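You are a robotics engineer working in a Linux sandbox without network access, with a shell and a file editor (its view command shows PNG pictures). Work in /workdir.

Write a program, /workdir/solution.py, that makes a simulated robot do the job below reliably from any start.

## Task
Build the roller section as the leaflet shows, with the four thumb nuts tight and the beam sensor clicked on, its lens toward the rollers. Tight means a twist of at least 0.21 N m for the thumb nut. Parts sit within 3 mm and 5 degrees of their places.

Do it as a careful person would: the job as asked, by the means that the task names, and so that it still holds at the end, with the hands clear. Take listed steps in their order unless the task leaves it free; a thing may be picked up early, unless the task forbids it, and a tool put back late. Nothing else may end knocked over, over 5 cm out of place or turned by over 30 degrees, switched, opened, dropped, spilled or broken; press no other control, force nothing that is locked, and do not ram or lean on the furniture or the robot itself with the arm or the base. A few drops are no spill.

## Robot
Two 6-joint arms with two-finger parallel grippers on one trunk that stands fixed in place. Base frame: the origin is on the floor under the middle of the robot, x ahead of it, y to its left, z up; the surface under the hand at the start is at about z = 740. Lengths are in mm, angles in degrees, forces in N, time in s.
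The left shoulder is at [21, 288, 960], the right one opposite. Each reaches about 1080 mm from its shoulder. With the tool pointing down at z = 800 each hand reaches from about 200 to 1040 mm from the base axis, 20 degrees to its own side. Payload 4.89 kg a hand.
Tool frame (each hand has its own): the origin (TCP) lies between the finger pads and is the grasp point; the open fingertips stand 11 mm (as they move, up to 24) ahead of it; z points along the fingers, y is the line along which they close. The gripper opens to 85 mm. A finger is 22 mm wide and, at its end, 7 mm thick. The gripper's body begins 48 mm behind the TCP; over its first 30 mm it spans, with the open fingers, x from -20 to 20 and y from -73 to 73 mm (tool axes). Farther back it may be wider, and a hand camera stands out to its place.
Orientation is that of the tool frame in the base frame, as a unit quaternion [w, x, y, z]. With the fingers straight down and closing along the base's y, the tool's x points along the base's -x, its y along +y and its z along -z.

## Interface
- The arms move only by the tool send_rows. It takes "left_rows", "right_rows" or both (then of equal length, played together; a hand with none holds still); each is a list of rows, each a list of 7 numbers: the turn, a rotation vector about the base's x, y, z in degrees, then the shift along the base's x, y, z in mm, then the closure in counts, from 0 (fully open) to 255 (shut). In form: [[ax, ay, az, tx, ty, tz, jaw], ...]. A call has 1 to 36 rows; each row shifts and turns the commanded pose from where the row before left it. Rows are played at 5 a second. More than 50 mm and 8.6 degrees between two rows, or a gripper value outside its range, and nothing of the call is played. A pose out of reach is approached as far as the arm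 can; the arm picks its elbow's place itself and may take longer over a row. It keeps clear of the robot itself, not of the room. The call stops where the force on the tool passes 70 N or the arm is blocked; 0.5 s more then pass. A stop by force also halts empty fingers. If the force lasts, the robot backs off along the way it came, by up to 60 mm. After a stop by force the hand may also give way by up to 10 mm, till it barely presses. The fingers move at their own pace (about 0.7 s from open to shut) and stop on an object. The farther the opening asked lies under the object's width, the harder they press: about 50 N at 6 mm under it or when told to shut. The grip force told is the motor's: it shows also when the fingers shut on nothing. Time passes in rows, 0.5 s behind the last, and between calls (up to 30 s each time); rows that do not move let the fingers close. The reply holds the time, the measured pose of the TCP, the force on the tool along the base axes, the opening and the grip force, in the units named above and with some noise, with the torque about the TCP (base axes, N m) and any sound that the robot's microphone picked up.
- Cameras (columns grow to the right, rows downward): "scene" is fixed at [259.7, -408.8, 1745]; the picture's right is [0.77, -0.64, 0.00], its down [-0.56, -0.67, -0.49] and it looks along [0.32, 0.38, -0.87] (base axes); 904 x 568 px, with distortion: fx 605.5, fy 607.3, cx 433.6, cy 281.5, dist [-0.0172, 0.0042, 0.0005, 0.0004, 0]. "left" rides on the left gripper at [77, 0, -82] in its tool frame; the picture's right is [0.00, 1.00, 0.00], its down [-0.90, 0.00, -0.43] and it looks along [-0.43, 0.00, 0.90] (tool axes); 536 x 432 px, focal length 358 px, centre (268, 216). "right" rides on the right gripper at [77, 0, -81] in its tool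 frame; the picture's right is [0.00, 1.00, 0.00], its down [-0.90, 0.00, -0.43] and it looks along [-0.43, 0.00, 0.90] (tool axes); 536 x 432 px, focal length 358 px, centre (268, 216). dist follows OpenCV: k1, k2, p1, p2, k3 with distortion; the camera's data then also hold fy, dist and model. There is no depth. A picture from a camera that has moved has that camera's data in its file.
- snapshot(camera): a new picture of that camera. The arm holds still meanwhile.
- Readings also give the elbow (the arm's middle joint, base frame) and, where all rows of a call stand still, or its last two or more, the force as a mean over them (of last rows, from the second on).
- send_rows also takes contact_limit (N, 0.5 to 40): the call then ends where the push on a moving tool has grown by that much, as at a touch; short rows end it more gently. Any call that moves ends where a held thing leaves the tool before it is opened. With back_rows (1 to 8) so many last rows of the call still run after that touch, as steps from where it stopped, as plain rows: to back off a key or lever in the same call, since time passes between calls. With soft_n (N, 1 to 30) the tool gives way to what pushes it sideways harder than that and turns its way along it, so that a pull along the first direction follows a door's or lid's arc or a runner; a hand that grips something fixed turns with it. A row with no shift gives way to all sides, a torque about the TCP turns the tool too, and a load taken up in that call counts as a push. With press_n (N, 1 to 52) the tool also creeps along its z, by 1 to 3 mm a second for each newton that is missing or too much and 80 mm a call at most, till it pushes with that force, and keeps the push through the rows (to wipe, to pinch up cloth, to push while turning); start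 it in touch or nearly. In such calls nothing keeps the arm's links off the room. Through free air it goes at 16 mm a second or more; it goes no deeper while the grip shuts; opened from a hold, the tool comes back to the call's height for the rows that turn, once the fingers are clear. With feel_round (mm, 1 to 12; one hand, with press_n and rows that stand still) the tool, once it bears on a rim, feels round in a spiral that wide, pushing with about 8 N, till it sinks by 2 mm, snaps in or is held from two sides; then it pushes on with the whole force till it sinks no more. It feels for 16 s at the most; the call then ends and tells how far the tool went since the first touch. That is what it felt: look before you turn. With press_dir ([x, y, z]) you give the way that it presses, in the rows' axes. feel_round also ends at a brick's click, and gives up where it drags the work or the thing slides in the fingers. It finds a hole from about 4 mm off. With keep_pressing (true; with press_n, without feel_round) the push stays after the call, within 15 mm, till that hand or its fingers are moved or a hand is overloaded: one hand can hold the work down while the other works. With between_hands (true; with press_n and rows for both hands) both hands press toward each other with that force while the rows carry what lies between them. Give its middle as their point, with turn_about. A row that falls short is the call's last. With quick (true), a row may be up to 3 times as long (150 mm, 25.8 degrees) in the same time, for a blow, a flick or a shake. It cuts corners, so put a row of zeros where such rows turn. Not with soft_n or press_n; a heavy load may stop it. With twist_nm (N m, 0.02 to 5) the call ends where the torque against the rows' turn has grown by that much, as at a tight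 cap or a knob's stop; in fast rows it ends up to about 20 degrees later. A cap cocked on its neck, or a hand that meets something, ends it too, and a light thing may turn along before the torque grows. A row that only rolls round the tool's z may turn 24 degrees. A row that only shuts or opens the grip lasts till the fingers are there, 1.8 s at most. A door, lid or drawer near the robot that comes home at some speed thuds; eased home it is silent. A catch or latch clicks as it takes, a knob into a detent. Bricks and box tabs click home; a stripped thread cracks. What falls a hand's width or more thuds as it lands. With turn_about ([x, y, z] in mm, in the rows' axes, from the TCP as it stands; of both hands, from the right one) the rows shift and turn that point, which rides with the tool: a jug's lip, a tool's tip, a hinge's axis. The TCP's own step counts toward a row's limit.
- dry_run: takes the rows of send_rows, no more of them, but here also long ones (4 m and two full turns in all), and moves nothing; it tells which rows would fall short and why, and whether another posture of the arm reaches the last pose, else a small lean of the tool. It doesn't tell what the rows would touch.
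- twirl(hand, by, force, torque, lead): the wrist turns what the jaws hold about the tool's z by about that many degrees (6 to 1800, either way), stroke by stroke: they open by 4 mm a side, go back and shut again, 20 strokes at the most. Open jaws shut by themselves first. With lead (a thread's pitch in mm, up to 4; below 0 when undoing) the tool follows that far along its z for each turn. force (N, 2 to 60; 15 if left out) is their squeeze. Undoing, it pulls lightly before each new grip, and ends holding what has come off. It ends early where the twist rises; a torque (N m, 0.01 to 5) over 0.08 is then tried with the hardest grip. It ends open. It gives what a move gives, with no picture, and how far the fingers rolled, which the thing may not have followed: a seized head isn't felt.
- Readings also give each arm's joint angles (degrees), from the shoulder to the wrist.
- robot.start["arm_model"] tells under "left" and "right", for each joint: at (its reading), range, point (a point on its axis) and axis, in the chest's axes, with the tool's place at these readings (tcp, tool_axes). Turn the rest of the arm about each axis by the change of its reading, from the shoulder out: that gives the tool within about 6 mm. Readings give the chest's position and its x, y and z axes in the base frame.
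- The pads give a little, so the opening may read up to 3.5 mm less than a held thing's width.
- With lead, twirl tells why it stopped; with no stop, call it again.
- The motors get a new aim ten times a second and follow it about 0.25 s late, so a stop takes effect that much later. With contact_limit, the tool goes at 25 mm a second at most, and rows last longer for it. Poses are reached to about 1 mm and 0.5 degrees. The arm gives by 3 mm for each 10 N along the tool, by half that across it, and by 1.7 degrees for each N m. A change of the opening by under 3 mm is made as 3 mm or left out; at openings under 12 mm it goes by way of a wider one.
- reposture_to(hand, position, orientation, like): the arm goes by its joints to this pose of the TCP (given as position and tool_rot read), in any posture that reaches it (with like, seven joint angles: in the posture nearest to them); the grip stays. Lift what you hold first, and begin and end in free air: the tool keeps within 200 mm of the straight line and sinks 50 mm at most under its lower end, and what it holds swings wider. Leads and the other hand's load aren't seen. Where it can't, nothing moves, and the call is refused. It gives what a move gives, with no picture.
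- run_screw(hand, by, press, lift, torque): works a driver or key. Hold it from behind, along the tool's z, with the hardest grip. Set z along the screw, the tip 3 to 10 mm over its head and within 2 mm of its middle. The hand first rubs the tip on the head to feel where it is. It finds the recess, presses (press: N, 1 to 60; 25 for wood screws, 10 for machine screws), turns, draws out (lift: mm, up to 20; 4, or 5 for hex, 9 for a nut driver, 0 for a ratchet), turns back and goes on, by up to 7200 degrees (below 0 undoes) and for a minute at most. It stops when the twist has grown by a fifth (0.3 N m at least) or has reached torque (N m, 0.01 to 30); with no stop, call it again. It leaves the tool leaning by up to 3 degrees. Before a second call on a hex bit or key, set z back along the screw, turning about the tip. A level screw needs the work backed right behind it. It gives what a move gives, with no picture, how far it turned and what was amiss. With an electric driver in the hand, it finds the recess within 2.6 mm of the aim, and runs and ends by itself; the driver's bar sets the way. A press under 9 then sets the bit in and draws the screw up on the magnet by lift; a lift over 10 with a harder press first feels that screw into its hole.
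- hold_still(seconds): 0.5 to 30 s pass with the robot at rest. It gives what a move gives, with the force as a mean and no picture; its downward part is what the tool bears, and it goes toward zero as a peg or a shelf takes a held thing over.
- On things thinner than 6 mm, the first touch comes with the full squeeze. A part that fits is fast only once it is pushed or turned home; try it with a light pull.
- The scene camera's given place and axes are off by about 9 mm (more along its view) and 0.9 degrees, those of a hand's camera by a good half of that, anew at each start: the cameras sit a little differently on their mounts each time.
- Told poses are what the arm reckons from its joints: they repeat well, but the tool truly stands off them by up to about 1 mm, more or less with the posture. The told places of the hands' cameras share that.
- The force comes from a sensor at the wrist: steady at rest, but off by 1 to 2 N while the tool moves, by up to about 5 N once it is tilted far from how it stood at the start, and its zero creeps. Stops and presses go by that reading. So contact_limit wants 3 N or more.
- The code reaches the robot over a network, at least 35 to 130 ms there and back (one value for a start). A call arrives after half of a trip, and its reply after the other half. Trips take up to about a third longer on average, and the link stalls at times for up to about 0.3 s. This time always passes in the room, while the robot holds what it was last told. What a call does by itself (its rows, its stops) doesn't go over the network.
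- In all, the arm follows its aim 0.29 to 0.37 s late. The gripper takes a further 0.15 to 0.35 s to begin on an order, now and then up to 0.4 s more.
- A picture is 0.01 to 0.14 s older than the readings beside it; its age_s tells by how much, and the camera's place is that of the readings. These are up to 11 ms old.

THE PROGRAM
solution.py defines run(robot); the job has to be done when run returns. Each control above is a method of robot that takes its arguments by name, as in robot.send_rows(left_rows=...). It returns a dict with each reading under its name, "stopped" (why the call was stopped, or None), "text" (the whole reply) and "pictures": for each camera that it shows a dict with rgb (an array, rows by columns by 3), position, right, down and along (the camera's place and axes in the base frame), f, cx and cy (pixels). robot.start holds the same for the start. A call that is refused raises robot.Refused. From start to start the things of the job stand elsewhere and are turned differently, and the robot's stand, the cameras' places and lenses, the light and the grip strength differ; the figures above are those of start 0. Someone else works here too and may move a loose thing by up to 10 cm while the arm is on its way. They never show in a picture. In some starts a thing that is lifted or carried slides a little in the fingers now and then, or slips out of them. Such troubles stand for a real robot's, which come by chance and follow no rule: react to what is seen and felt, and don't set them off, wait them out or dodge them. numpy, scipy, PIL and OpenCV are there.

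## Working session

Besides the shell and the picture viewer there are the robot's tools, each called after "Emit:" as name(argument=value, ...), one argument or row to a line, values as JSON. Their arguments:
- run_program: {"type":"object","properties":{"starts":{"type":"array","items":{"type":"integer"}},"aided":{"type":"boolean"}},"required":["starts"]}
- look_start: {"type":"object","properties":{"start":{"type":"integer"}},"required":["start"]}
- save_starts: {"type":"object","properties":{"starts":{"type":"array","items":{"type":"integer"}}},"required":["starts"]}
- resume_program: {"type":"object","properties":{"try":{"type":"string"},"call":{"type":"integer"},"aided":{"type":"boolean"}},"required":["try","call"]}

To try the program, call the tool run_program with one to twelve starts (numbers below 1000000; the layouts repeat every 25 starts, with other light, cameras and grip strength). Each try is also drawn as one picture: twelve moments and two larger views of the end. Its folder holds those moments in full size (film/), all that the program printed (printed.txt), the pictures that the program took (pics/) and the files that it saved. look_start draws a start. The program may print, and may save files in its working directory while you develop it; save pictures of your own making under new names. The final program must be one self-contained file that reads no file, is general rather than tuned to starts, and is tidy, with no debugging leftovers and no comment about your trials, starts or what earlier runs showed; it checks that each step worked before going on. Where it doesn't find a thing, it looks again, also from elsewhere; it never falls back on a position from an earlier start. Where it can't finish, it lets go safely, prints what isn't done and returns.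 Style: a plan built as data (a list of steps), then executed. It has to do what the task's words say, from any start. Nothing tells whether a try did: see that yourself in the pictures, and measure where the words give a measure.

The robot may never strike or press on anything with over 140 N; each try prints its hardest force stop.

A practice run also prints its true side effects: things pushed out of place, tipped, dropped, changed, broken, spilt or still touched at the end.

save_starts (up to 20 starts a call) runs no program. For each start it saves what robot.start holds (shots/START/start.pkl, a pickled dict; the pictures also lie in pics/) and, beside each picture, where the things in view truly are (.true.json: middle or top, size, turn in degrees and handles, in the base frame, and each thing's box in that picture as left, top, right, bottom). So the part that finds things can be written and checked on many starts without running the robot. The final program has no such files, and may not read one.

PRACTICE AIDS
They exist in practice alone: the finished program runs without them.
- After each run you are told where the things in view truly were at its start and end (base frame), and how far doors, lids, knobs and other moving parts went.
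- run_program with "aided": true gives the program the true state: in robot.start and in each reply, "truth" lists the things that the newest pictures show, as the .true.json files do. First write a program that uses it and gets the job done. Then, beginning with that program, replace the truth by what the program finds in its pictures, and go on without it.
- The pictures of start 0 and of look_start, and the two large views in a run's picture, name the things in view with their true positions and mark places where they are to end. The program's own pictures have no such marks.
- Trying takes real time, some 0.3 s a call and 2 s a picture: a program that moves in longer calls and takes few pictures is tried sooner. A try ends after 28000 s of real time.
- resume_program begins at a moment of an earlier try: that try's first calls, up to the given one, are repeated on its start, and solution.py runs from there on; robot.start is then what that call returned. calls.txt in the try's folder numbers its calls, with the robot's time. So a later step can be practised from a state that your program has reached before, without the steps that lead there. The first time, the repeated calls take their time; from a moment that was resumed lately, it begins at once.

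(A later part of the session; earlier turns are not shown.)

```bash
cd /workdir/dev; cat src/30_view.py src/35_find.py
```

```text
# ------------------------------------------------------------------------------------ pictures

def tip_lead(width):
    """How far the fingertips stand ahead of the TCP at an opening."""
    return float(np.interp(width, (0, 16, 30, 45, 60, 72, 86), (24.0, 23.9, 23.2, 21.5, 18.7, 15.6, 11.0)))


def finger_shadow(width):
    """Boxes in the tool frame that cover all of the gripper that its own camera sees."""
    inner, tip = width / 2, tip_lead(width)
    solids = []
    for side in (-1, 1):
        for half_x, thickness, z in ((11, 8, (-40, 0)), (9, 16, (-45, -12)), (20, 60, (-90, -38))):
            y = sorted((side * inner, side * (inner + thickness)))
            solids.append(box((-half_x, half_x), y, (tip + z[0], tip + z[1]), edged=False))
    return Shape(solids)


# How much a pixel looks like a kind of thing. Its light is 1 and its two tints are 0 on the bare bench.
LOOKS = {
    'bench': lambda light, red, gold: ramp(light, 0.62, 0.75) * ramp(-np.maximum(abs(red), abs(gold)), -0.09, -0.05),
    'frame': lambda light, red, gold: ramp(-red - gold, 0.27, 0.4),
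    'tray': lambda light, red, gold: ramp(gold, 0.04, 0.1) * ramp(-gold, -0.4, -0.3) * ramp(-red, -0.3, -0.2),
    'leaflet': lambda light, red, gold: ramp(0.3 * (light - 1) - red - gold, 0.04, 0.14) * ramp(light, 0.8, 0.95),
    'lane roller': lambda light, red, gold: (np.maximum(ramp(-red - gold, 0.04, 0.12), ramp(-light, -0.75, -0.55))
                                             * ramp(red + gold, -0.45, -0.33) * ramp(-red - gold, -0.3, -0.15)),
    'brake roller': lambda light, red, gold: ramp(red, 0.15, 0.3) * ramp(gold, 0.04, 0.11) * ramp(-gold, -0.4, -0.3),
    'keeper bar': lambda light, red, gold: (ramp(0.3 * (light - 1) - red - gold, 0.06, 0.18) * ramp(light, 0.8, 1)
                                            * ramp(red + gold, -0.4, -0.3)),
    'guide rail': lambda light, red, gold: ramp(gold - 0.8 * red, 0.1, 0.22) * ramp(red, -0.25, -0.15),
    'thumb nut': lambda light, red, gold: (np.maximum(ramp(-red - gold, -0.02, 0.05), ramp(-light, -0.45, -0.3))
                                           * ramp(-light, -1.0, -0.8) * ramp(-abs(red + gold + 0.1), -0.35, -0.22)),
    'black': lambda light, red, gold: cv2.GaussianBlur(ramp(-light, -0.55, -0.25), (0, 0), 1),
    'end stop': lambda light, red, gold: ramp(red, 0.25, 0.45) * ramp(-gold, -0.14, -0.07),
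    'beam sensor': lambda light, red, gold: ramp(-red, 0.16, 0.3) * ramp(gold, -0.12, -0.03),
}


class View:
    """A picture of a hand camera. The camera's pose is the tool's, followed by the hand's mount."""

    def __init__(self, picture, tool, width, hand):
        self.rgb = picture['rgb'].astype(np.float32)
        self.f, self.centre = picture['f'], np.array([picture['cx'], picture['cy']]) - 0.5
        self.size = np.array(self.rgb.shape[1::-1])
        self.tool, self.hand = tool, hand
        self.fingers = Body('fingers', tool, finger_shadow(width))
        self.smooth = cv2.GaussianBlur(self.rgb, (0, 0), 0.7)
        self.looks = {}

    @property
    def camera(self):
        return self.tool @ self.hand.mount

    @property
    def eye(self):
        return self.camera[:3, 3]

    def project(self, points):
        local = apply(inverse(self.camera), points)
        return self.f * local[..., :2] / np.maximum(local[..., 2:], 1.0) + self.centre

    def on_level(self, pixels, z):
        """Where the rays of the pixels meet the level z."""
        pixels = np.asarray(pixels, float)
        rays = np.concatenate([(pixels - self.centre) / self.f, np.ones(pixels.shape[:-1] + (1,))], -1)
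        rays = rays @ self.camera[:3, :3].T
        return self.eye + rays * ((z - self.eye[2]) / np.minimum(rays[..., 2:], -1e-3))

    @cached_property
    def pixels(self):
        return np.stack(np.meshgrid(np.arange(self.size[0]), np.arange(self.size[1])), -1)

    @cached_property
    def uncovered(self):
        """1 where the fingers are not in the way, else 0."""
        mask = np.ones(self.size[::-1], np.uint8)
        for solid in self.fingers.shape.solids:
            corners = self.project(apply(self.tool, solid.corners)).clip(-1e4, 1e4)
            cv2.fillConvexPoly(mask, cv2.convexHull(corners.astype(np.int32)), 0)
        return cv2.erode(mask, np.ones((13, 13), np.uint8)).astype(np.float32)

    @cached_property
    def steepness(self):
        """A weight for each pixel that falls off quickly as its ray leaves the vertical."""
        return (unit(self.on_level(self.pixels, TABLE) - self.eye)[..., 2] ** 12 * self.uncovered).astype(np.float32)

    @cached_property
    def tints(self):
        """Light, red over green and green over blue, all against the colour of the bench."""
        spots, colours = self.on_level(self.pixels[::6, ::6], TABLE), self.smooth[::6, ::6]
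        r, g, b = np.moveaxis(colours + 1, 2, 0)
        bench = (self.uncovered[::6, ::6] > 0) & (abs(spots[..., 0] - 820) < 320) & (abs(spots[..., 1]) < 620)
        beige = bench & (abs(r / g - 1.13) < 0.17) & (abs(b / g - 0.84) < 0.14) & (g > 60)
        r, g, b = np.moveaxis(self.smooth / np.median(colours[beige if beige.sum() > 50 else g > 0], 0), 2, 0)
        most = np.maximum(np.maximum(r, g), b) + 0.08
        return (r + g + b) / 3, (r - g) / most, (g - b) / most

    @cached_property
    def grain(self):
        """The direction of the picture's edges, as cosine and sine of twice their angle; 0 where it is plain."""
        root = np.sqrt(self.smooth + 10)
        x, y = (cv2.Sobel(root, -1, *order, scale=1 / 8) for order in ((1, 0), (0, 1)))
        xx, xy, yy = ((a * b).sum(2) for a, b in ((x, x), (x, y), (y, y)))
        return np.dstack([xx - yy, 2 * xy]) / (xx + yy + 0.4)[..., None]

    def likeness(self, kind):
        if kind not in self.looks:
            look = LOOKS[kind](*self.tints).astype(np.float32)
            self.looks[kind] = cv2.morphologyEx(look, cv2.MORPH_CLOSE, np.ones((3, 3), np.uint8))
        return self.looks[kind]

    def shows(self, points, others=(), border=4):
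        pixels = self.project(points)
        seen = ((pixels >= border) & (pixels < self.size - 1 - border)).all(1)
        for body, grow in [(self.fingers, 2.0)] + [(other, 1.0) for other in others if other.kind != 'tray']:
            which = np.flatnonzero(seen)
            seen[which] = ~body.hides(self.eye, points[which], -grow)
        return seen


def sample(image, pixels):
    pixels = pixels.astype(np.float32)
    return cv2.remap(image, pixels[..., 0], pixels[..., 1], cv2.INTER_LINEAR, borderMode=cv2.BORDER_REPLICATE)


class Edges:
    """Points along those edges of a body that a picture should show, to be sought in it.

    Slope tells by how many pixels each moves across its edge per mm. The three ways of seeking
    set by how many pixels it misses the picture's edge, and how clear that edge is (0 to 1).
    """

    def __init__(self, view, body, others=()):
        local, ways, outs = body.shape.outline(apply(inverse(body.pose), view.eye))
        points = apply(body.pose, local)
        pixels = view.project(points)
        along = view.project(apply(body.pose, local + 0.1 * ways)) - pixels
        keep = view.shows(points, others) & (np.linalg.norm(along, axis=1) > 0.02)
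        self.view, self.body = view, body
        self.local, self.ways, self.points, self.pixels = local[keep], ways[keep], points[keep], pixels[keep]
        self.outs, self.along = outs[keep] @ body.pose[:3, :3].T, unit(along[keep])
        self.across = self.along[:, ::-1] * (-1, 1)
        moves = [(view.project(self.points + 0.1 * axis) - self.pixels) / 0.1 for axis in (X, Y, Z)]
        self.slope = np.stack([(move * self.across).sum(1) for move in moves], 1)
        self.miss, self.weight = np.zeros((2, keep.sum()))
        self.counted = np.ones(keep.sum(), bool)
        doubled = (self.along @ (1, 1j)) ** 2
        self.lengthwise = np.abs(self.ways[:, 0]) > 0.7 if body.shape.long else (doubled * doubled.sum().conj()).real > 0

    def seek(self, image, reach, strength_of, clear):
        if not self.counted.any():
            return self
        steps = np.arange(-reach - 1.0, reach + 1.01, 0.5)
        lines = self.pixels[:, None] + steps[None, :, None] * self.across[:, None]
        profile = sum(sample(image, lines + s * self.along[:, None]) for s in (-1, 0, 1)) / 3
        strength = strength_of(profile[:, 2:] - profile[:, :-2]) / clear
        peak = (strength[:, 1:-1] >= strength[:, :-2]) & (strength[:, 1:-1] > strength[:, 2:])
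        merit = np.minimum(strength[:, 1:-1], 3) * peak * np.exp(-0.8 * (steps[2:-2] / reach) ** 2)
        best = merit.argmax(1) + 1
        before, top, after = (strength[np.arange(len(best)), best + k] for k in (-1, 0, 1))
        self.miss = steps[best + 1] + 0.25 * np.clip((before - after) / (before - 2 * top + after - 1e-9), -1, 1)
        self.weight = np.clip(top - 0.25, 0, 1) * (merit.max(1) > 0) * self.counted
        return self

    def by_colour(self, reach):
        """Seeks the silhouette where the body's colour ends."""
        outward = np.sign((self.slope * self.outs).sum(1))
        self.counted = outward != 0
        return self.seek(self.view.likeness(self.body.kind), reach, lambda change: -change * outward[:, None], 0.12)

    def by_contrast(self, reach):
        """Seeks the nearest clear edge. Edges that blur into a neighbour are left out."""
        i, j = cKDTree(self.pixels).query_pairs(5.0, output_type='ndarray').T
        gap = np.abs(((self.pixels[i] - self.pixels[j]) * self.across[i]).sum(1))
        close = (gap > 0.6) & (gap < 2.4) & (np.abs((self.along[i] * self.along[j]).sum(1)) > 0.97)
        self.counted[i[close]] = self.counted[j[close]] = False
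        return self.seek(self.view.smooth, reach, lambda change: np.linalg.norm(change, axis=2), 16.0)

    def ends(self):
        """For each end of a long body, or for all of a small one: its edge points and its shiny points."""
        shape = self.body.shape
        for end in (-1, 1) if shape.long else (0,):
            group, shiny = (end * points[:, 0] >= 0.76 * abs(end) * shape.high[0] for points in (self.local, shape.shiny))
            if group.sum() > 15:
                yield group, shape.shiny[shiny]

    def by_pattern(self, reach):
        """Seeks the pattern of each end as a whole."""
        shifts = np.array(list(itertools.product(range(-reach, reach + 1), repeat=2)))
        for group, shiny in self.ends():
            fits = self.agreement(group, shifts)
            spots = self.view.project(apply(self.body.pose, shiny))
            dullness = ramp(-sample(self.view.tints[0], spots[:, None] + shifts), -1.0, -0.5).mean(0)
            best = (fits - 0.2 * dullness - 0.05 * ((shifts / reach) ** 2).sum(1)).argmax()
            self.miss[group], self.weight[group] = self.across[group] @ shifts[best], ramp(fits[best], 0.1, 0.4)
        return self

    def agreement(self, group, shifts):
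        """How well the picture's edges run along those of a group of points, at each shift."""
        u, v = self.across[group].T
        grain = sample(self.view.grain, self.pixels[group, None] + shifts)
        fits = (grain * np.c_[u * u - v * v, 2 * u * v][:, None]).sum(2)
        lengthwise = self.lengthwise[group]
        return sum(fits[part].sum(0) / (part.sum() + 1) for part in (lengthwise, ~lengthwise)) / 2

    def equations(self, axes, softness):
        """Weighted rows that tie a nudge of the pose 'axes' to the misses."""
        slope, arm = self.slope @ axes[:3, :3], apply(inverse(axes), self.points)
        weight = np.sqrt(self.weight / (1 + (self.miss / softness) ** 2))
        return np.c_[slope, np.radians(np.cross(arm, slope))] * weight[:, None], self.miss * weight


def rounds(way, *reaches):
    return tuple((way, reach) for reach in reaches)


FINE = rounds(Edges.by_contrast, 3, 2, 2)


# ------------------------------------------------------------------------------------ finding things

BENCH, COARSE_CELL = np.array([(380.0, -760.0), (1240.0, 760.0)]), 5

# A stance is a way to rest on the bench: a pose, and how far a thing may be off it along and
# about the base axes, if it lies along x.
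LYING, LEANING = np.array([10, 10, 0.5, 0.2, 0.2, 30]), np.array([10, 10, 6, 0.01, 4, 10])
ROLLER_STANCES = [(shift(z=17), LEANING), (shift(z=12.5), LYING), (shift(z=24), LYING), (shift(z=20.5), LEANING / 2)]
SENSOR_STANCES = [(shift(z=11) @ turn(Y, 90), LYING), (shift(z=20), LYING),
                  (shift(z=13) @ turn(Y, 90) @ turn(Z, 90), LYING)]

# Per kind: how many there are, their stances, the level and the headings at which they are
# sought, and the rounds by which a fit closes in from a first guess.
Search = namedtuple('Search', 'count stances level yaws coarse')
BY_COLOUR, BY_PATTERN = rounds(Edges.by_colour, 16, 10, 6, 4), rounds(Edges.by_pattern, 14, 8, 4)
SEARCH = {
    'frame': Search(1, [(shift(), LYING)], 25, (0, 180), BY_COLOUR),
    'keeper bar': Search(2, [(shift(z=4), LYING)], 6, (0, 180), BY_COLOUR[1:]),
    'guide rail': Search(2, [(shift(z=14), LYING)], 22, (0, 180), BY_COLOUR),
    'end stop': Search(1, [(shift(z=28), LYING)], 28, (0, 180), rounds(Edges.by_colour, 30, 22) + BY_COLOUR),
    'beam sensor': Search(1, SENSOR_STANCES, 11, (0, 180), BY_COLOUR),
    'leaflet': Search(1, [(shift(), LYING)], 1, (-135, -45), BY_COLOUR),
    'thumb nut': Search(4, [(shift(z=8), LYING)], 13, (0, 1), BY_PATTERN[1:]),
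    'brake roller': Search(1, ROLLER_STANCES, 17, (0, 180), BY_PATTERN),
    'lane roller': Search(7, ROLLER_STANCES, 17, (0, 180), BY_PATTERN),
    'tray': Search(2, [(shift(), LYING), (turn(Z, 90), LYING)], 10, (0, 180), BY_COLOUR),
}
BELIEVED, SURE = 0.38, 0.52


def chart(views, kind, level, area, cell):
    """A map, on a level, of how much each spot looks like the kind. Steep looks count most."""
    size = tuple(int(n) for n in np.subtract(area[1], area[0])[::-1] / cell)
    to_base = np.array([[0, cell, area[0][0]], [cell, 0, area[0][1]], [0, 0, level], [0, 0, 1]])
    total, weight = np.zeros((2, size[1], size[0]), np.float32)
    for view in views:
        lens = np.array([[view.f, 0, view.centre[0]], [0, view.f, view.centre[1]], [0, 0, 1]])
        warp = lens @ inverse(view.camera)[:3] @ to_base
        for layer, image in ((total, view.likeness(kind) * view.steepness), (weight, view.steepness)):
            layer += cv2.warpPerspective(image, warp, size, flags=cv2.INTER_LINEAR | cv2.WARP_INVERSE_MAP)
    return (total + 0.3e-3) / (weight + 1e-3)


def stencil(body, level, cell):
    """Weights that are positive on the body, as seen from above, and negative around it.

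    What stands high above the level is left out, for it shifts with the viewpoint.
    """
    def distance_to(cells):
        return cv2.distanceTransform((~cells).astype(np.uint8), cv2.DIST_L2, 3) * cell / 3

    half = int((body.radius + 14) / cell)
    heights = np.full((6 * half + 3,) * 2, -np.inf)
    body.draw_top(heights, np.full(2, -(half + 1 / 3) * cell), cell / 3)
    inside = np.isfinite(heights) & (heights < level + 60)
    around = (distance_to(np.isfinite(heights)) > 3) & (distance_to(inside) < 11)
    weights = inside / inside.sum() - around / around.sum()
    return 9 * cv2.resize(weights, (2 * half + 1,) * 2, interpolation=cv2.INTER_AREA).astype(np.float32)


def turned(weights, yaw):
    return cv2.warpAffine(weights, cv2.getRotationMatrix2D((len(weights) // 2,) * 2, yaw, 1), weights.shape)


def covered(bodies, size, area, cell):
    """The cells of a map that the bodies cover."""
    heights = np.full(size, -np.inf)
    for body in bodies:
        body.draw_top(heights, area[0], cell)
    return np.isfinite(heights)


def spot(views, kind, known, area):
    """Guesses, the best first, of where on the bench a thing of the kind lies."""
    search = SEARCH[kind]
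    model = Body(kind, search.stances[0][0])
    cell = 1.5 if model.radius < 40 else 2.5
    look = chart(views, kind, TABLE + search.level, area, cell)
    look[covered([body for body in known if body.kind not in ('frame', 'tray')], look.shape, area, cell)] = 0.3
    cues = [(look, stencil(model, search.level, cell))]
    if kind == 'lane roller':
        caps = stencil(Body(kind, model.pose, ROLLER_CAPS), search.level, cell)
        cues.append((chart(views, 'black', TABLE + search.level + 6, area, cell), 1.3 * caps))
    best, best_yaw = np.zeros((2, *look.shape), np.float32)
    for yaw in np.arange(*search.yaws, min(15.0, math.degrees(6 / model.radius))):
        score = sum(cv2.filter2D(look, -1, turned(weights, yaw)) for look, weights in cues)
        best_yaw[score > best] = yaw
        np.maximum(best, score, out=best)
    while best.max() > 0.2:
        peak = np.unravel_index(best.argmax(), best.shape)
        place = flat(*(area[0] + cell * np.array(peak)), TABLE, best_yaw[peak])
        yield place
        taken = covered([Body(kind, place @ model.pose)], best.shape, area, cell)
        taken[peak] = True
        best[cv2.dilate(taken.astype(np.uint8), np.ones((5, 5), np.uint8)) > 0] = 0


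def fit(body, views, leeway, others=(), schedule=FINE):
    """Moves the body till its edges lie on those in the pictures.

    Leeway tells how far it may be off at first, along and about its own axes.
    """
    first, stiffness = body.pose, 1 / np.square(leeway)
    for way, reach in schedule:
        matrix, pull = np.diag(stiffness), -stiffness * offset(first, body.pose)
        for view in views:
            rows, misses = way(Edges(view, body, others), reach).equations(body.pose, reach / 4)
            matrix, pull = matrix + rows.T @ rows / 4, pull + rows.T @ misses / 4
        body.pose = nudged(body.pose, np.linalg.solve(matrix, pull))


def in_own_axes(leeway, rest):
    """The leeway along and about the axes of a body that is turned by rest."""
    return (np.reshape(leeway, (2, 3)) @ np.abs(rest[:3, :3]).round()).ravel()


def belief(body, views, others=()):
    """How well the pictures bear out the body's edges and the pattern of its ends (0 to 1)."""
    hits, counts = np.zeros((2, 3))
    for view in views:
        edges = Edges(view, body, others).by_contrast(2)
        good = edges.weight * (np.abs(edges.miss) < 0.6 + 0.5 * np.linalg.norm(edges.slope, axis=1))
        for i, group in enumerate((edges.lengthwise, ~edges.lengthwise)):
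            hits[i], counts[i] = hits[i] + good[group].sum(), counts[i] + edges.counted[group].sum()
        for group, _ in edges.ends():
            hits[2] += edges.agreement(group, np.zeros((1, 2)))[0] * group.sum()
            counts[2] += group.sum()
    along, across, pattern = hits / (counts + 3)
    return float(math.sqrt(along * across) + pattern) / 2 if counts[2] else math.sqrt(along * across)


def support(body, views, others=()):
    """The share of the body's visible edges that the pictures show, or None if hardly any are visible."""
    hits = []
    for view in views:
        edges = Edges(view, body, others).by_contrast(2)
        hits += list((edges.weight * (np.abs(edges.miss) < 0.8 + 0.3 * np.linalg.norm(edges.slope, axis=1)))[edges.counted])
    return float(np.mean(hits)) if len(hits) > 20 else None


def best_views(body, views, count=3):
    """The pictures that show most of the body, from near by and from above."""
    points = apply(body.pose, body.shape.corners)
    worth = np.array([view.shows(points).mean() * unit(view.eye - body.at)[2] ** 2 / np.linalg.norm(view.eye - body.at)
                      for view in views])
    return [views[i] for i in np.argsort(-worth)[:count] if worth[i] > 0.3 * worth.max()]


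def near(body, bodies, within=20.0):
    return [other for other in bodies
            if other is not body and np.linalg.norm(other.at - body.at) < body.radius + other.radius + within]


def clash(body, other):
    """Whether two bodies would stand in each other."""
    inner = np.outer(np.linspace(-0.8, 0.8, 17), body.shape.high * X) + (body.shape.low + body.shape.high) / 2
    if 'tray' in (body.kind, other.kind):
        return not (body.loose or other.loose) and np.linalg.norm(body.at - other.at) < 170
    return (other.shape.depth(apply(inverse(other.pose) @ body.pose, inner), 0) > 0).mean() > 0.1


def best_stance(kind, place, views, known):
    """The body that explains a guess best."""
    tries = []
    for rest, leeway in SEARCH[kind].stances:
        body = Body(kind, place @ rest)
        own, others = best_views(body, views), near(body, known)
        fit(body, own, in_own_axes(leeway, rest), others, SEARCH[kind].coarse + FINE)
        body.trust = belief(body, own, others) - 0.005 * leeway[2]
        tries.append(body)
        if tries[0].trust < 0.1 and kind.endswith('roller'):
            break
    return max(tries, key=lambda body: body.trust)


def find(views, kind, count, known, area=BENCH):
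    """Up to count things of the kind that the pictures show, besides the known bodies."""
    guesses, found = [], []
    for place in itertools.islice(spot(views, kind, known, area), count + (16 if kind == 'lane roller' else 6)):
        guesses.append(best_stance(kind, place, views, known))
        found = []
        for body in sorted(guesses, key=lambda guess: -guess.trust):
            if body.trust > BELIEVED and not any(clash(body, other) for other in near(body, known + found)):
                found.append(body)
        if len(found) >= count and found[count - 1].trust > SURE:
            break
    return found[:count]


def right_way_round(frame, views):
    """The frame's pose, turned end for end if the peg and the deep slots show it so."""
    def agreement(at):
        hits = []
        for view in views:
            edges = Edges(view, Body('frame', at)).by_contrast(2)
            telling = (np.abs(np.abs(edges.local[:, 0]) - STOP_X) < 8) & (edges.local[:, 2] > STOP_FLOOR + 1)
            hits += list((edges.weight * (np.abs(edges.miss) < 1))[telling])
        return np.mean(hits or [0])
    return max((frame.pose, frame.pose @ turn(Z, 180)), key=agreement)


def lens_evidence(sensor, views):
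    """Above 0 if the pictures show red where a pose of the sensor puts its lens, below 0 if they do not."""
    total, spots = 0.0, apply(sensor, LENS)
    for view in views:
        toward = view.eye - spots.mean(0)
        size = sensor[:3, 1] @ toward * view.f / (toward @ toward)
        if size > 0.25 and view.shows(spots).all():
            total += (size - 0.2) * (2 * ramp(sample(view.tints[1], view.project(spots)[None]), 0.1, 0.3).mean() - 1)
    return total


def orient(sensor, views):
    """Turns the sensor, a plain box but for its lens, to have that where the pictures show it."""
    flips = ((shift(), 0.1), (turn(X, 180), 0.05), (turn(Y, 180), 0), (turn(Z, 180), 0))
    sensor.pose = sensor.pose @ max(flips, key=lambda flip: lens_evidence(sensor.pose @ flip[0], views) + flip[1])[0]


def bench_top(views, bodies, cell=COARSE_CELL):
    """A map of the cells where the bench top is bare, or would be without the loose bodies."""
    bare = (chart(views, 'bench', TABLE, BENCH, cell) > 0.7).astype(np.uint8)
    labels = cv2.connectedComponents(cv2.morphologyEx(bare, cv2.MORPH_OPEN, np.ones((5, 5))))[1]
    middle = labels[:, labels.shape[1] // 6:-labels.shape[1] // 6]
    top = np.isin(labels, middle[middle > 0])
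    rows, columns = np.flatnonzero(top.mean(1) > 0.2), np.flatnonzero(top.mean(0) > 0.4)
    under = covered([body for body in bodies if body.loose], top.shape, BENCH, cell).astype(np.uint8)
    result = np.zeros_like(under)
    window = np.s_[rows[0]:rows[-1], columns[0]:columns[-1]]
    result[window] = (top | cv2.dilate(under, np.ones((9, 9), np.uint8)))[window]
    return cv2.morphologyEx(result, cv2.MORPH_CLOSE, np.ones((3, 3)))


def calibrate(hand, views, frame):
    """Finds how the hand's camera really sits, from pictures of the frame taken from many sides.

    The unknowns are the frame's pose, the camera's mount and a little play of the arm at each picture.
    """
    told, standing = [view.tool for view in views], frame.pose
    count = 12 + 6 * len(views)
    for way, reach in rounds(Edges.by_colour, 20, 14, 10, 7, 5, 4) + rounds(Edges.by_contrast, 3, 3, 2, 2, 2):
        play = np.repeat((0.05, 0.01) if reach > 3 else (0.3, 0.03), 3)
        leeway = np.r_[30, 30, 0.03, 0.01, 0.01, 30, 5, 5, 5, 0.6, 0.6, 0.6, np.tile(play, len(views))]
        strayed = [offset(standing, frame.pose), offset(MOUNT, hand.mount)]
        strayed += [offset(tool, view.tool) for tool, view in zip(told, views)]
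        matrix, pull = np.diag(leeway ** -2), -np.concatenate(strayed) / leeway ** 2
        for i, view in enumerate(views):
            edges = way(Edges(view, frame), reach)
            (own, misses), (mount, _), (arm, _) = (edges.equations(axes, reach / 4)
                                                   for axes in (frame.pose, view.camera, view.tool))
            rows = np.zeros((len(misses), count))
            rows[:, :12], rows[:, 12 + 6 * i:18 + 6 * i] = np.c_[own, -mount], -arm
            matrix, pull = matrix + rows.T @ rows, pull + rows.T @ misses
        steps = np.linalg.solve(matrix, pull).reshape(-1, 6)
        frame.pose, hand.mount = nudged(frame.pose, steps[0]), nudged(hand.mount, steps[1])
        for view, step in zip(views, steps[2:]):
            view.tool = nudged(view.tool, step)
```

```bash
cd /workdir/dev; cat src/40_hand.py src/50_plan.py
```

```text
# ------------------------------------------------------------------------------------ the arms

MOUNT = pose(np.array([[0, -0.90262, -0.43043], [1, 0, 0], [0, -0.43043, 0.90262]]), (77, 0, -82))
DOWN = pose(np.diag([-1.0, 1.0, -1.0]))
HAND_LENGTH, WRIST_LENGTH, ARM_OFFSET, FULL_STRETCH = 242.0, 100.0, 134.0, 816.0
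ARM_STIFFNESS = 2.0
Posture = namedtuple('Posture', 'stretch roll bend joints')


def pointing(at, yaw=0.0, pitch=0.0):
    """A tool pose with the fingers down, leaning by pitch toward the heading yaw."""
    return flat(*at, yaw) @ turn(Y, -pitch) @ DOWN


class Trouble(Exception):
    """Something did not work out as it should."""


class Link:
    """The robot and its newest readings."""

    def __init__(self, robot):
        self.robot, self.readings, self.sounds = robot, robot.start, ''

    def call(self, control, **arguments):
        try:
            reply = getattr(self.robot, control)(**arguments)
        except self.robot.Refused as refusal:
            raise Trouble(f'{control} was refused: {refusal}') from refusal
        if control != 'snapshot':
            self.readings = reply
        self.sounds += ''.join(line for line in reply['text'].splitlines() if line.startswith('heard'))
        return reply


class Hand:
    """One arm with its gripper and camera."""

    def __init__(self, link, name):
        self.link, self.name = link, name
        self.side = 1 if name == 'left' else -1
        self.base = np.add(link.readings['chest position'], link.robot.start['arm_model'][name]['point'][0])
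        self.mount, self.jaw, self.failed_at = MOUNT.copy(), 0, []

    def reading(self, what):
        return np.array(self.link.readings[f'{self.name}_{what}'], float)

    @property
    def tool(self):
        w, x, y, z = self.reading('tool_rot')
        return pose(Rotation.from_quat([x, y, z, w]).as_matrix(), self.reading('position'))

    @property
    def width(self):
        return float(self.reading('grip_width'))

    @property
    def load(self):
        """The upward force on the tool, and the torque that would pivot a part between the pads."""
        return np.array([self.reading('contact_force')[2], self.reading('ft_torque') @ self.tool[:3, 1]])

    def posture(self, tool):
        """How far the arm is stretched at a tool pose, how its wrist is rolled and bent, and where that is."""
        wrist = tool[:3, 3] - HAND_LENGTH * tool[:3, 2] - self.base
        aside = math.asin(min(1.0, ARM_OFFSET / math.hypot(*wrist[:2])))
        bearing = math.atan2(wrist[1], wrist[0]) + self.side * aside
        cos, sin = math.cos(bearing), math.sin(bearing)
        ahead, across = np.array([cos, sin, 0]), np.array([-sin, cos, 0])
        link = unit(ahead * -tool[2, 2] + Z * (ahead @ tool[:3, 2]))
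        end = wrist - WRIST_LENGTH * link
        roll = heading((-link @ tool[:3, 0], -link @ tool[:3, 1]))
        joints = self.base + np.array([wrist, end, end + self.side * ARM_OFFSET * across])
        return Posture(math.hypot(end @ ahead, end[2]), roll, math.degrees(math.asin(across @ tool[:3, 2])), joints)

    def strain(self, tool):
        """A cost that grows toward the limits of the arm, and is infinite beyond them."""
        stretch, roll, bend, _ = self.posture(tool)
        crossing = -self.side * tool[1, 3]
        if not (230 < stretch <= FULL_STRETCH and abs(roll) < 170 and abs(bend) < 62 and crossing < 260):
            return math.inf
        return float(np.interp(stretch, (780, 806, 816), (0, 1.3, 6))) + 0.004 * abs(roll) + 0.004 * max(0, crossing + 100)

    def reluctance(self, tool):
        """A cost for poses like those at which the hand has failed before."""
        return 5 * sum(np.abs(tool - other)[:3, 3].max() < 8 and np.abs(tool - other)[:3, :3].max() < 0.12
                       for other in self.failed_at)

    def pulled_in(self, tool, spare=2.0):
        """The pose, shifted toward the arm's base as far as is needed to reach it."""
        inward = unit((self.base - tool[:3, 3] + HAND_LENGTH * tool[:3, 2]) * (1, 1, 0))
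        for _ in range(3):
            tool = moved(tool, inward * 1.1 * max(0.0, self.posture(tool).stretch - FULL_STRETCH + spare))
        return tool

    def looking_at(self, target, distance, yaw, pitch=0.0):
        """The tool pose at which the camera has the target in the middle of its picture."""
        tool = pointing((0, 0, 0), yaw, pitch)
        return moved(tool, target - apply(tool @ self.mount, distance * Z))

    def way_to(self, goal):
        """Poses on a straight line to the goal, turning so that the wrist does not roll past its stop."""
        start, ways = self.tool, []
        shortest = (heading(goal[:3, 1]) - heading(start[:3, 1]) + 180) % 360 - 180
        for spin in (shortest, shortest - math.copysign(360, shortest)):
            lean = turn_vector(inverse(turn(Z, spin) @ start) @ goal)
            line = goal[:3, 3] - start[:3, 3]
            count = math.ceil(max(np.linalg.norm(line) / 40, (abs(spin) + np.linalg.norm(lean)) / 7.5, 1))
            ways.append([pose((turn(Z, t * spin) @ start @ turn(lean, t))[:3, :3], start[:3, 3] + t * line)
                         for t in np.linspace(0, 1, count + 1)])
        return min(ways, key=lambda way: np.abs(np.diff([self.posture(tool).roll for tool in way])).sum() + len(way))

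    def send(self, rows, **options):
        """Plays rows of turns and shifts. Gives the reason if they were stopped."""
        rows = [[*map(float, row), self.jaw] for row in rows]
        for first in range(0, len(rows), 36):
            stopped = self.link.call('send_rows', **{f'{self.name}_rows': rows[first:first + 36]}, **options)['stopped']
            if stopped:
                return stopped
        return None

    def rows_through(self, goals, step=45.0, turn_step=8.0):
        rows, start = [], self.tool
        for goal in goals:
            change = np.r_[turn_vector(goal @ inverse(start)), goal[:3, 3] - start[:3, 3]]
            count = math.ceil(max(np.linalg.norm(change[:3]) / turn_step, np.linalg.norm(change[3:]) / step, 0.01))
            rows += [change / count] * count
            start = goal
        return rows

    def go(self, *goals, step=45.0, rest=0, **options):
        return self.send(self.rows_through(goals, step) + [np.zeros(6)] * rest, **options)

    def upright_way(self, start, height):
        """Poses straight above or below a pose up to a height, as far as the arm reaches them."""
        rises = np.linspace(0, height - start[2, 3], 2 + int(abs(height - start[2, 3]) / 25))
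        return [self.pulled_in(moved(start, rise * Z), 0.0) for rise in rises[1:]]

    def settle(self, goal, points, tolerance):
        """Brings points that ride with the tool to where they are at the goal. Gives the largest miss.

        The arm makes no small steps, so each correction goes by way of a pose a little higher.
        """
        for attempt in range(5):
            misses = (apply(goal, points) - apply(self.tool, points))[:, :2]
            worst = np.linalg.norm(misses, axis=1).max()
            if worst < tolerance * (1 + 0.35 * attempt) or attempt == 4:
                return worst
            aim = goal
            if np.abs(turn_vector(goal @ inverse(self.tool))).max() < 0.3:
                aim = moved(self.tool, np.r_[misses.mean(0), goal[2, 3] - self.tool[2, 3]])
            self.go(moved(aim, 4 * Z), aim, rest=1)

    def rise(self, height):
        self.go(*self.upright_way(self.tool, self.tool[2, 3] + height), rest=1)

    def lower(self, level, touch, beyond=0.0, rest=1):
        """Goes down to a level, and a little beyond, unless something is touched. Gives how far it fell short."""
        self.go(moved(self.tool, (level - beyond - self.tool[2, 3]) * Z), step=4, rest=rest, contact_limit=touch)
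        return self.tool[2, 3] - level

    def press(self, force, **options):
        """Pushes down with a force, then takes the push off again."""
        free = self.load[0]
        self.send([np.zeros(6)] * 8, press_n=force, press_dir=[0, 0, -1], **options)
        self.go(moved(self.tool, max(0.0, self.load[0] - free) / ARM_STIFFNESS * Z))

    def set_opening(self, width):
        self.jaw = int(round(np.clip(255 * (1 - width / 85.3), 0, 255)))

    def grip(self, width):
        self.set_opening(width)
        self.send([np.zeros(6)])

    def snap(self):
        picture = self.link.call('snapshot', camera=self.name)['pictures'][self.name]
        axes = Rotation.from_matrix(np.stack([picture[k] for k in ('right', 'down', 'along')], 1)).as_matrix()
        return View(picture, pose(axes @ MOUNT[:3, :3].T, self.reading('position')), self.width, self)


# ------------------------------------------------------------------------------------ room for the gripper

def spaced(low, high, step):
    return np.linspace(low, high, math.ceil((high - low) / step) + 1)


def skin(x, y, z, step):
    """Points all over the surface of a box."""
    points = np.array(list(itertools.product(*(spaced(*span, step) for span in (x, y, z)))))
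    return points[((points == points.min(0)) | (points == points.max(0))).any(1)]


# How thick a finger and its links are, by the height above its tip.
FINGER = ((0, 7.5), (10, 7.5), (10.4, 13.7), (35, 13.7), (41, 21), (47, 31), (56, 32), (67, 39), (80, 44), (96, 50))


@lru_cache
def finger_points(width, opening):
    """Points around the room that the fingers and their links sweep as they shut from an opening to a width."""
    layers, inner = [], opening / 2
    for rise in (*np.arange(0, 54, 3.5), *range(56, 103, 6)):
        outer = min(inner + np.interp(rise, *zip(*FINGER)), 73)
        half, z = 11 if rise < 36 else 14, tip_lead(width) - rise
        ring = np.array(list(itertools.product(spaced(-half, half, 3), spaced(width / 2, outer, 3), [z])))
        layers.append(ring[(np.abs(ring[:, 0]) == half) | (ring[:, 1] == outer) | (rise == 0)])
        if rise > 36:
            layers.append([(x, y, z) for x in (-20, 20) for y in spaced(width / 2, inner + 13, 4)])
    points = np.vstack(layers)
    return np.vstack([points, points * (1, -1, 1)])


BODY_POINTS = np.vstack([skin((-20, 20), (-25, 25), (-78, -48), 9), skin((20, 70), (-15, 15), (-135, -105), 9),
                         apply(MOUNT, skin((-22, 22), (-22, 22), (-35, 2), 8))]
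                        + [np.c_[circle((0, 0), 45, 24), np.full(24, z)] for z in range(-186, -77, 12)])
WRIST_RADIUS = 65


class Room:
    """How high things stand within an area, with margins of several sizes around them."""

    def __init__(self, bodies, area, margins=(6.0, 3.5, 2.0, 1.0), cell=1.0):
        self.corner, self.cell = area[0], cell
        heights = np.zeros(((area[1] - area[0]) / cell).astype(int), np.float32)
        for body in bodies:
            body.draw_top(heights, self.corner, cell)
        self.maps = []
        for margin in margins:
            span = np.arange(-int(margin / cell), int(margin / cell) + 1) * cell
            disk = (np.hypot(span, span[:, None]) <= margin + 0.3).astype(np.uint8)
            self.maps.append(np.maximum(cv2.dilate(heights, disk) + 0.6 * margin, TABLE + 0.5))
        self.wide = cv2.dilate(self.maps[0], np.ones((int(1.6 * WRIST_RADIUS / cell),) * 2, np.uint8)) + WRIST_RADIUS

    def overlap(self, points, heights):
        """By how much the points would have to rise to clear a map."""
        cells = ((points[:, :2] - self.corner) / self.cell).round().astype(int)
        return (heights.take(np.ravel_multi_index(cells.T, heights.shape, 'clip')) - points[:, 2]).max()

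    def arm_overlap(self, hand, tool):
        return max(self.overlap(apply(tool, BODY_POINTS), self.maps[0]), self.overlap(hand.posture(tool).joints, self.wide))

    def tightness(self, points):
        """A cost that grows as the points come near to things."""
        return next((cost for cost, heights in zip((0, 1, 3, 8), self.maps) if self.overlap(points, heights) < 0), math.inf)


def around(point, reach):
    return point[:2] + np.array([[-reach], [reach]])


# ------------------------------------------------------------------------------------ grasps
# A grasp is the tool's pose in the axes of the part. A twin is a turn that leaves the part as it is
# or, in taking it, one by which it tips into the pads as they shut. Costs tell how awkward each is.

Grasp = namedtuple('Grasp', 'tool width cost taken put')


def pinch(point, pitch, dip, width):
    """The tool pose aimed at a point, with the fingers' lowest corner dip under that."""
    lean = math.radians(pitch)
    return pointing(point, 0, pitch) @ shift(z=(dip - 11 * abs(math.sin(lean))) / math.cos(lean) - tip_lead(width))


def twins(rolls=(), level=0.0):
    """A long part turned end for end, and rolled either way about a line along it."""
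    return [(turn(Z, yaw) @ shift(z=level) @ turn(X, roll) @ shift(z=-level), 0.2 * abs(roll))
            for roll in (0, *rolls, *np.negative(rolls)) for yaw in (0, 180)]


def lengthwise(width, level, dips, offsets, landmark, taken=twins(), put=twins()):
    """Grasps across a long part, best near its middle and with a landmark of it in the camera's view."""
    grasps, pitches = [], (0, 12, 24, 32, 40, 48, -15, -28, -36, -44, -52)
    for (dip, dip_per_degree, cost), along, pitch in itertools.product(dips, offsets, pitches):
        tool = pinch((-along, 0, level), pitch, dip + dip_per_degree * abs(pitch), width)
        _, down, ahead = apply(inverse(tool @ MOUNT), (-landmark, 0, level))
        unseen = ramp(-heading((ahead, down)), 24, 33)
        cost += 0.03 * abs(along) + 5 * unseen + (0.05 if pitch > 0 else -0.09) * pitch
        grasps.append(Grasp(tool, width, cost, taken, put))
    return grasps


def nut_grasps():
    flats = [(turn(Z, 45 * i), 0) for i in range(8)]
    return [Grasp(pinch((0, 0, 2), pitch, 6 + 0.045 * pitch, 25.9), 25.9, 0.08 * pitch, flats, flats)
            for pitch in (0, 10, 19, 28, 35)]


def sensor_grasps():
    """Grasps across each pair of faces, from all round."""
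    grasps = []
    for faces, width, cost in ((shift(), 25.9, 0), (turn(Z, 90), 22.0, 1), (turn(X, 90), 40.0, 2)):
        for side, lean, yaw in itertools.product((0, 90, 180, 270), (0, 12, -12, 24, -24, 35, -35, 45), (0, 180)):
            axes = faces @ turn(Y, side + lean) @ pointing((0, 0, 0), yaw)
            skews = [(axes @ turn(axis, angle) @ inverse(axes), 0.25 * abs(angle))
                     for axis, angle in ((X, 0), (X, 15), (X, -15), (Z, 15), (Z, -15))]
            grasps += [Grasp(axes @ shift(z=-back), width, cost + extra, skews, skews[:1]) for back, extra in ((21.5, 0), (27, 4))]
    return grasps


@lru_cache
def grasps_of(kind):
    """The grasps of a kind of part at which neither the palm nor the camera meets it, the cheapest first."""
    rolling = twins((9, 16, 22))
    nudging = [(twin @ shift(y=aside), cost + 4) for twin, cost in twins((9,)) for aside in (-3, 3)]
    roller = lengthwise(24.5, 0, ((5.5, 0.1, 0), (3.0, 0.08, 3)), range(-60, 65, 10), 88, rolling + nudging, rolling)
    grasps = {
        'lane roller': roller,
        'brake roller': roller,
        'keeper bar': lengthwise(15.8, 0, ((2.3, 0, 0),), range(-3, 82, 7), STUD_X),
        'guide rail': lengthwise(15.8, 7, ((6.5, 0.12, 0),), range(-3, 82, 7), STUD_X),
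        'thumb nut': nut_grasps(),
        'end stop': lengthwise(18.0, 17, ((10, 0.1, 0), (3, 0.1, 2)), range(-60, 65, 12), 85, twins((8, 15, 22, 29, 35), 17)),
        'beam sensor': sensor_grasps(),
    }[kind]
    return sorted((grasp for grasp in grasps if SHAPES[kind].depth(apply(grasp.tool, BODY_POINTS), 8).max() < -5),
                  key=lambda grasp: grasp.cost)


# A hold is a way for a hand to have a part at one place: which twin of its pose is meant, and how
# wide the fingers stand before they shut or after they let go. Gaps beside the part come with costs.
Hold = namedtuple('Hold', 'cost twin opening')
TAKING_GAPS, PUTTING_GAPS = ((8.0, 0), (5.5, 0.5), (3.5, 2), (2.2, 5)), ((5.5, 0), (3.5, 0.2), (2.2, 0.6))


def best_hold(hand, grasp, at, room, taking, most_tilt=58):
    best = Hold(math.inf, None, None)
    gaps = TAKING_GAPS if taking else PUTTING_GAPS
    for twin, cost in grasp.taken if taking else grasp.put:
        tool = at @ twin @ grasp.tool
        if cost >= best.cost or -tool[2, 2] < math.cos(math.radians(most_tilt)):
            continue
        cost += hand.strain(tool) + 3 * (1 + tool[2, 2]) + hand.reluctance(tool)
        if cost >= best.cost or hand.posture(moved(tool, 25 * Z)).stretch > FULL_STRETCH + 1:
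            continue
        if room.arm_overlap(hand, tool) > 0:
            continue
        for gap, penalty in reversed(gaps):
            opening = round(grasp.width + 2 * gap + 22 * abs(tool[2, 1]))
            total = cost + penalty + room.tightness(apply(tool, finger_points(grasp.width, opening))) * (1 if taking else 0.4)
            if total == math.inf:
                break
            if total < best.cost:
                best = Hold(total, twin, opening)
    return best


# ------------------------------------------------------------------------------------ planning

Move = namedtuple('Move', 'cost part hand grasp pick goal place')
STAGE_STANCES = {'beam sensor': [shift(z=20), shift(z=11) @ turn(Y, 90)]}
EXTRA_MOVE = 12.0


class Planner:
    """Finds moves that bring parts to their seats among the given bodies.

    An offer tells, for a hand and a grasp, the cost of the best goal, that goal and the hold there.
    """

    def __init__(self, hands, bodies, top):
        self.hands, self.bodies, self.top = hands, bodies, top

    def without(self, body):
        return Planner(self.hands, [other for other in self.bodies if other is not body], self.top)

    @cached_property
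    def room(self):
        return Room(self.bodies, BENCH)

    def offer(self, kind, goals, most_tilt=58):
        """The offer of some goals, which come as pairs of a cost and a pose."""
        goals = sorted(goals, key=lambda entry: entry[0])

        @lru_cache(None)
        def best_goal(hand, i):
            best = (math.inf, None, None)
            for cost, goal in itertools.takewhile(lambda entry: entry[0] < best[0], goals):
                hold = best_hold(hand, grasps_of(kind)[i], goal, self.room, False, most_tilt)
                if cost + hold.cost < best[0]:
                    best = (cost + hold.cost, goal, hold)
            return best
        return best_goal

    def best_move(self, part, offer, best=None):
        """The cheapest move of a part that is not among the bodies, unless the best so far is cheaper."""
        for (i, grasp), hand in itertools.product(enumerate(grasps_of(part.kind)), self.hands):
            cost = grasp.cost
            if best and cost + 1.5 > best.cost:
                break
            pick = best_hold(hand, grasp, part.pose, self.room, True)
            if cost + pick.cost < (best.cost if best else math.inf):
                onward, goal, place = offer(hand, i)
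                if place:
                    cost += pick.cost + onward + np.linalg.norm(goal[:3, 3] - part.at) / 300
                    best = cheapest([best, Move(cost, part, hand, grasp, pick, goal, place)])
        return best

    def stages(self, kind):
        """Poses in which a part of the kind can be put down on free parts of the bench, left, middle and right."""
        bare = self.top * (self.room.maps[0][::COARSE_CELL, ::COARSE_CELL] < TABLE + 1)
        free = COARSE_CELL * cv2.distanceTransform(bare, cv2.DIST_L2, 3)
        x, y = BENCH[0][:, None, None] + COARSE_CELL * np.indices(free.shape)
        poses = []
        for rest, yaw in itertools.product(STAGE_STANCES.get(kind, [shift(z=-SHAPES[kind].low[2])]),
                                           range(0, 360 if kind == 'beam sensor' else 180, 45)):
            model = Body(kind, turn(Z, yaw) @ rest)
            half = int(model.radius / COARSE_CELL) + 1
            footprint = covered([model], (2 * half + 1,) * 2, around(model.at, half * COARSE_CELL), COARSE_CELL)
            clear = cv2.erode(free, footprint.astype(np.uint8), borderValue=0)
            merit = np.minimum(clear, 60) - 0.2 * np.maximum(x - 800, 0) - 0.04 * np.abs(y)
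            for zone in (y > 200, np.abs(y) <= 200, y < -200):
                best = np.unravel_index(np.where(zone, merit, -np.inf).argmax(), merit.shape)
                if clear[best] > 15:
                    poses.append(flat(x[best], y[best], TABLE, yaw) @ rest)
        return poses

    def seat_offer(self, kind, seat):
        return self.offer(kind, [(0, seat)], 26 if kind == 'beam sensor' else 58)

    def staged_offer(self, kind, offer):
        """The offer to put a part down where the given offer can be taken up next."""
        moves = (self.best_move(Body(kind, at), offer) for at in self.stages(kind))
        return self.offer(kind, [(move.cost + EXTRA_MOVE, move.part.pose) for move in moves if move])

    def first_move(self, parts, seat, later=None):
        """The first of at most three moves that bring one of the parts to the seat.

        With later, the planner for the time when the seat is ready, it is a move to a free spot.
        """
        kind, onward, best = parts[0].kind, later or self, None
        planners = [self.without(part) for part in parts]
        offer = onward.seat_offer(kind, seat)
        for extra in range(3):
            offer = onward.staged_offer(kind, offer) if extra else offer
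            for planner, part in zip(planners, parts) if extra or not later else ():
                best = planner.best_move(part, offer, best)
            if best and best.cost < EXTRA_MOVE * (extra + 1.5):
                break
        return best

    def clearing_move(self, parts, seat, best):
        """A move that takes a loose part out of the way of one of the parts, unless the best so far is cheaper."""
        offer = self.seat_offer(parts[0].kind, seat)
        for part in parts:
            for other in near(part, self.bodies, 0):
                planner = self.without(other)
                then = planner.without(part).best_move(part, offer) if other.loose and other not in parts else None
                if then and not (best and best.cost < then.cost + EXTRA_MOVE):
                    aside = [(then.cost + EXTRA_MOVE / 2, at) for at in self.stages(other.kind)]
                    best = planner.best_move(other, self.offer(other.kind, aside), best)
        return best

    def next_move(self, parts, seat):
        best = self.first_move(parts, seat)
        return best if best and best.pick.cost < 8 else self.clearing_move(parts, seat, best)


def cheapest(moves):
    return min(filter(None, moves), key=lambda move: move.cost, default=None)
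```

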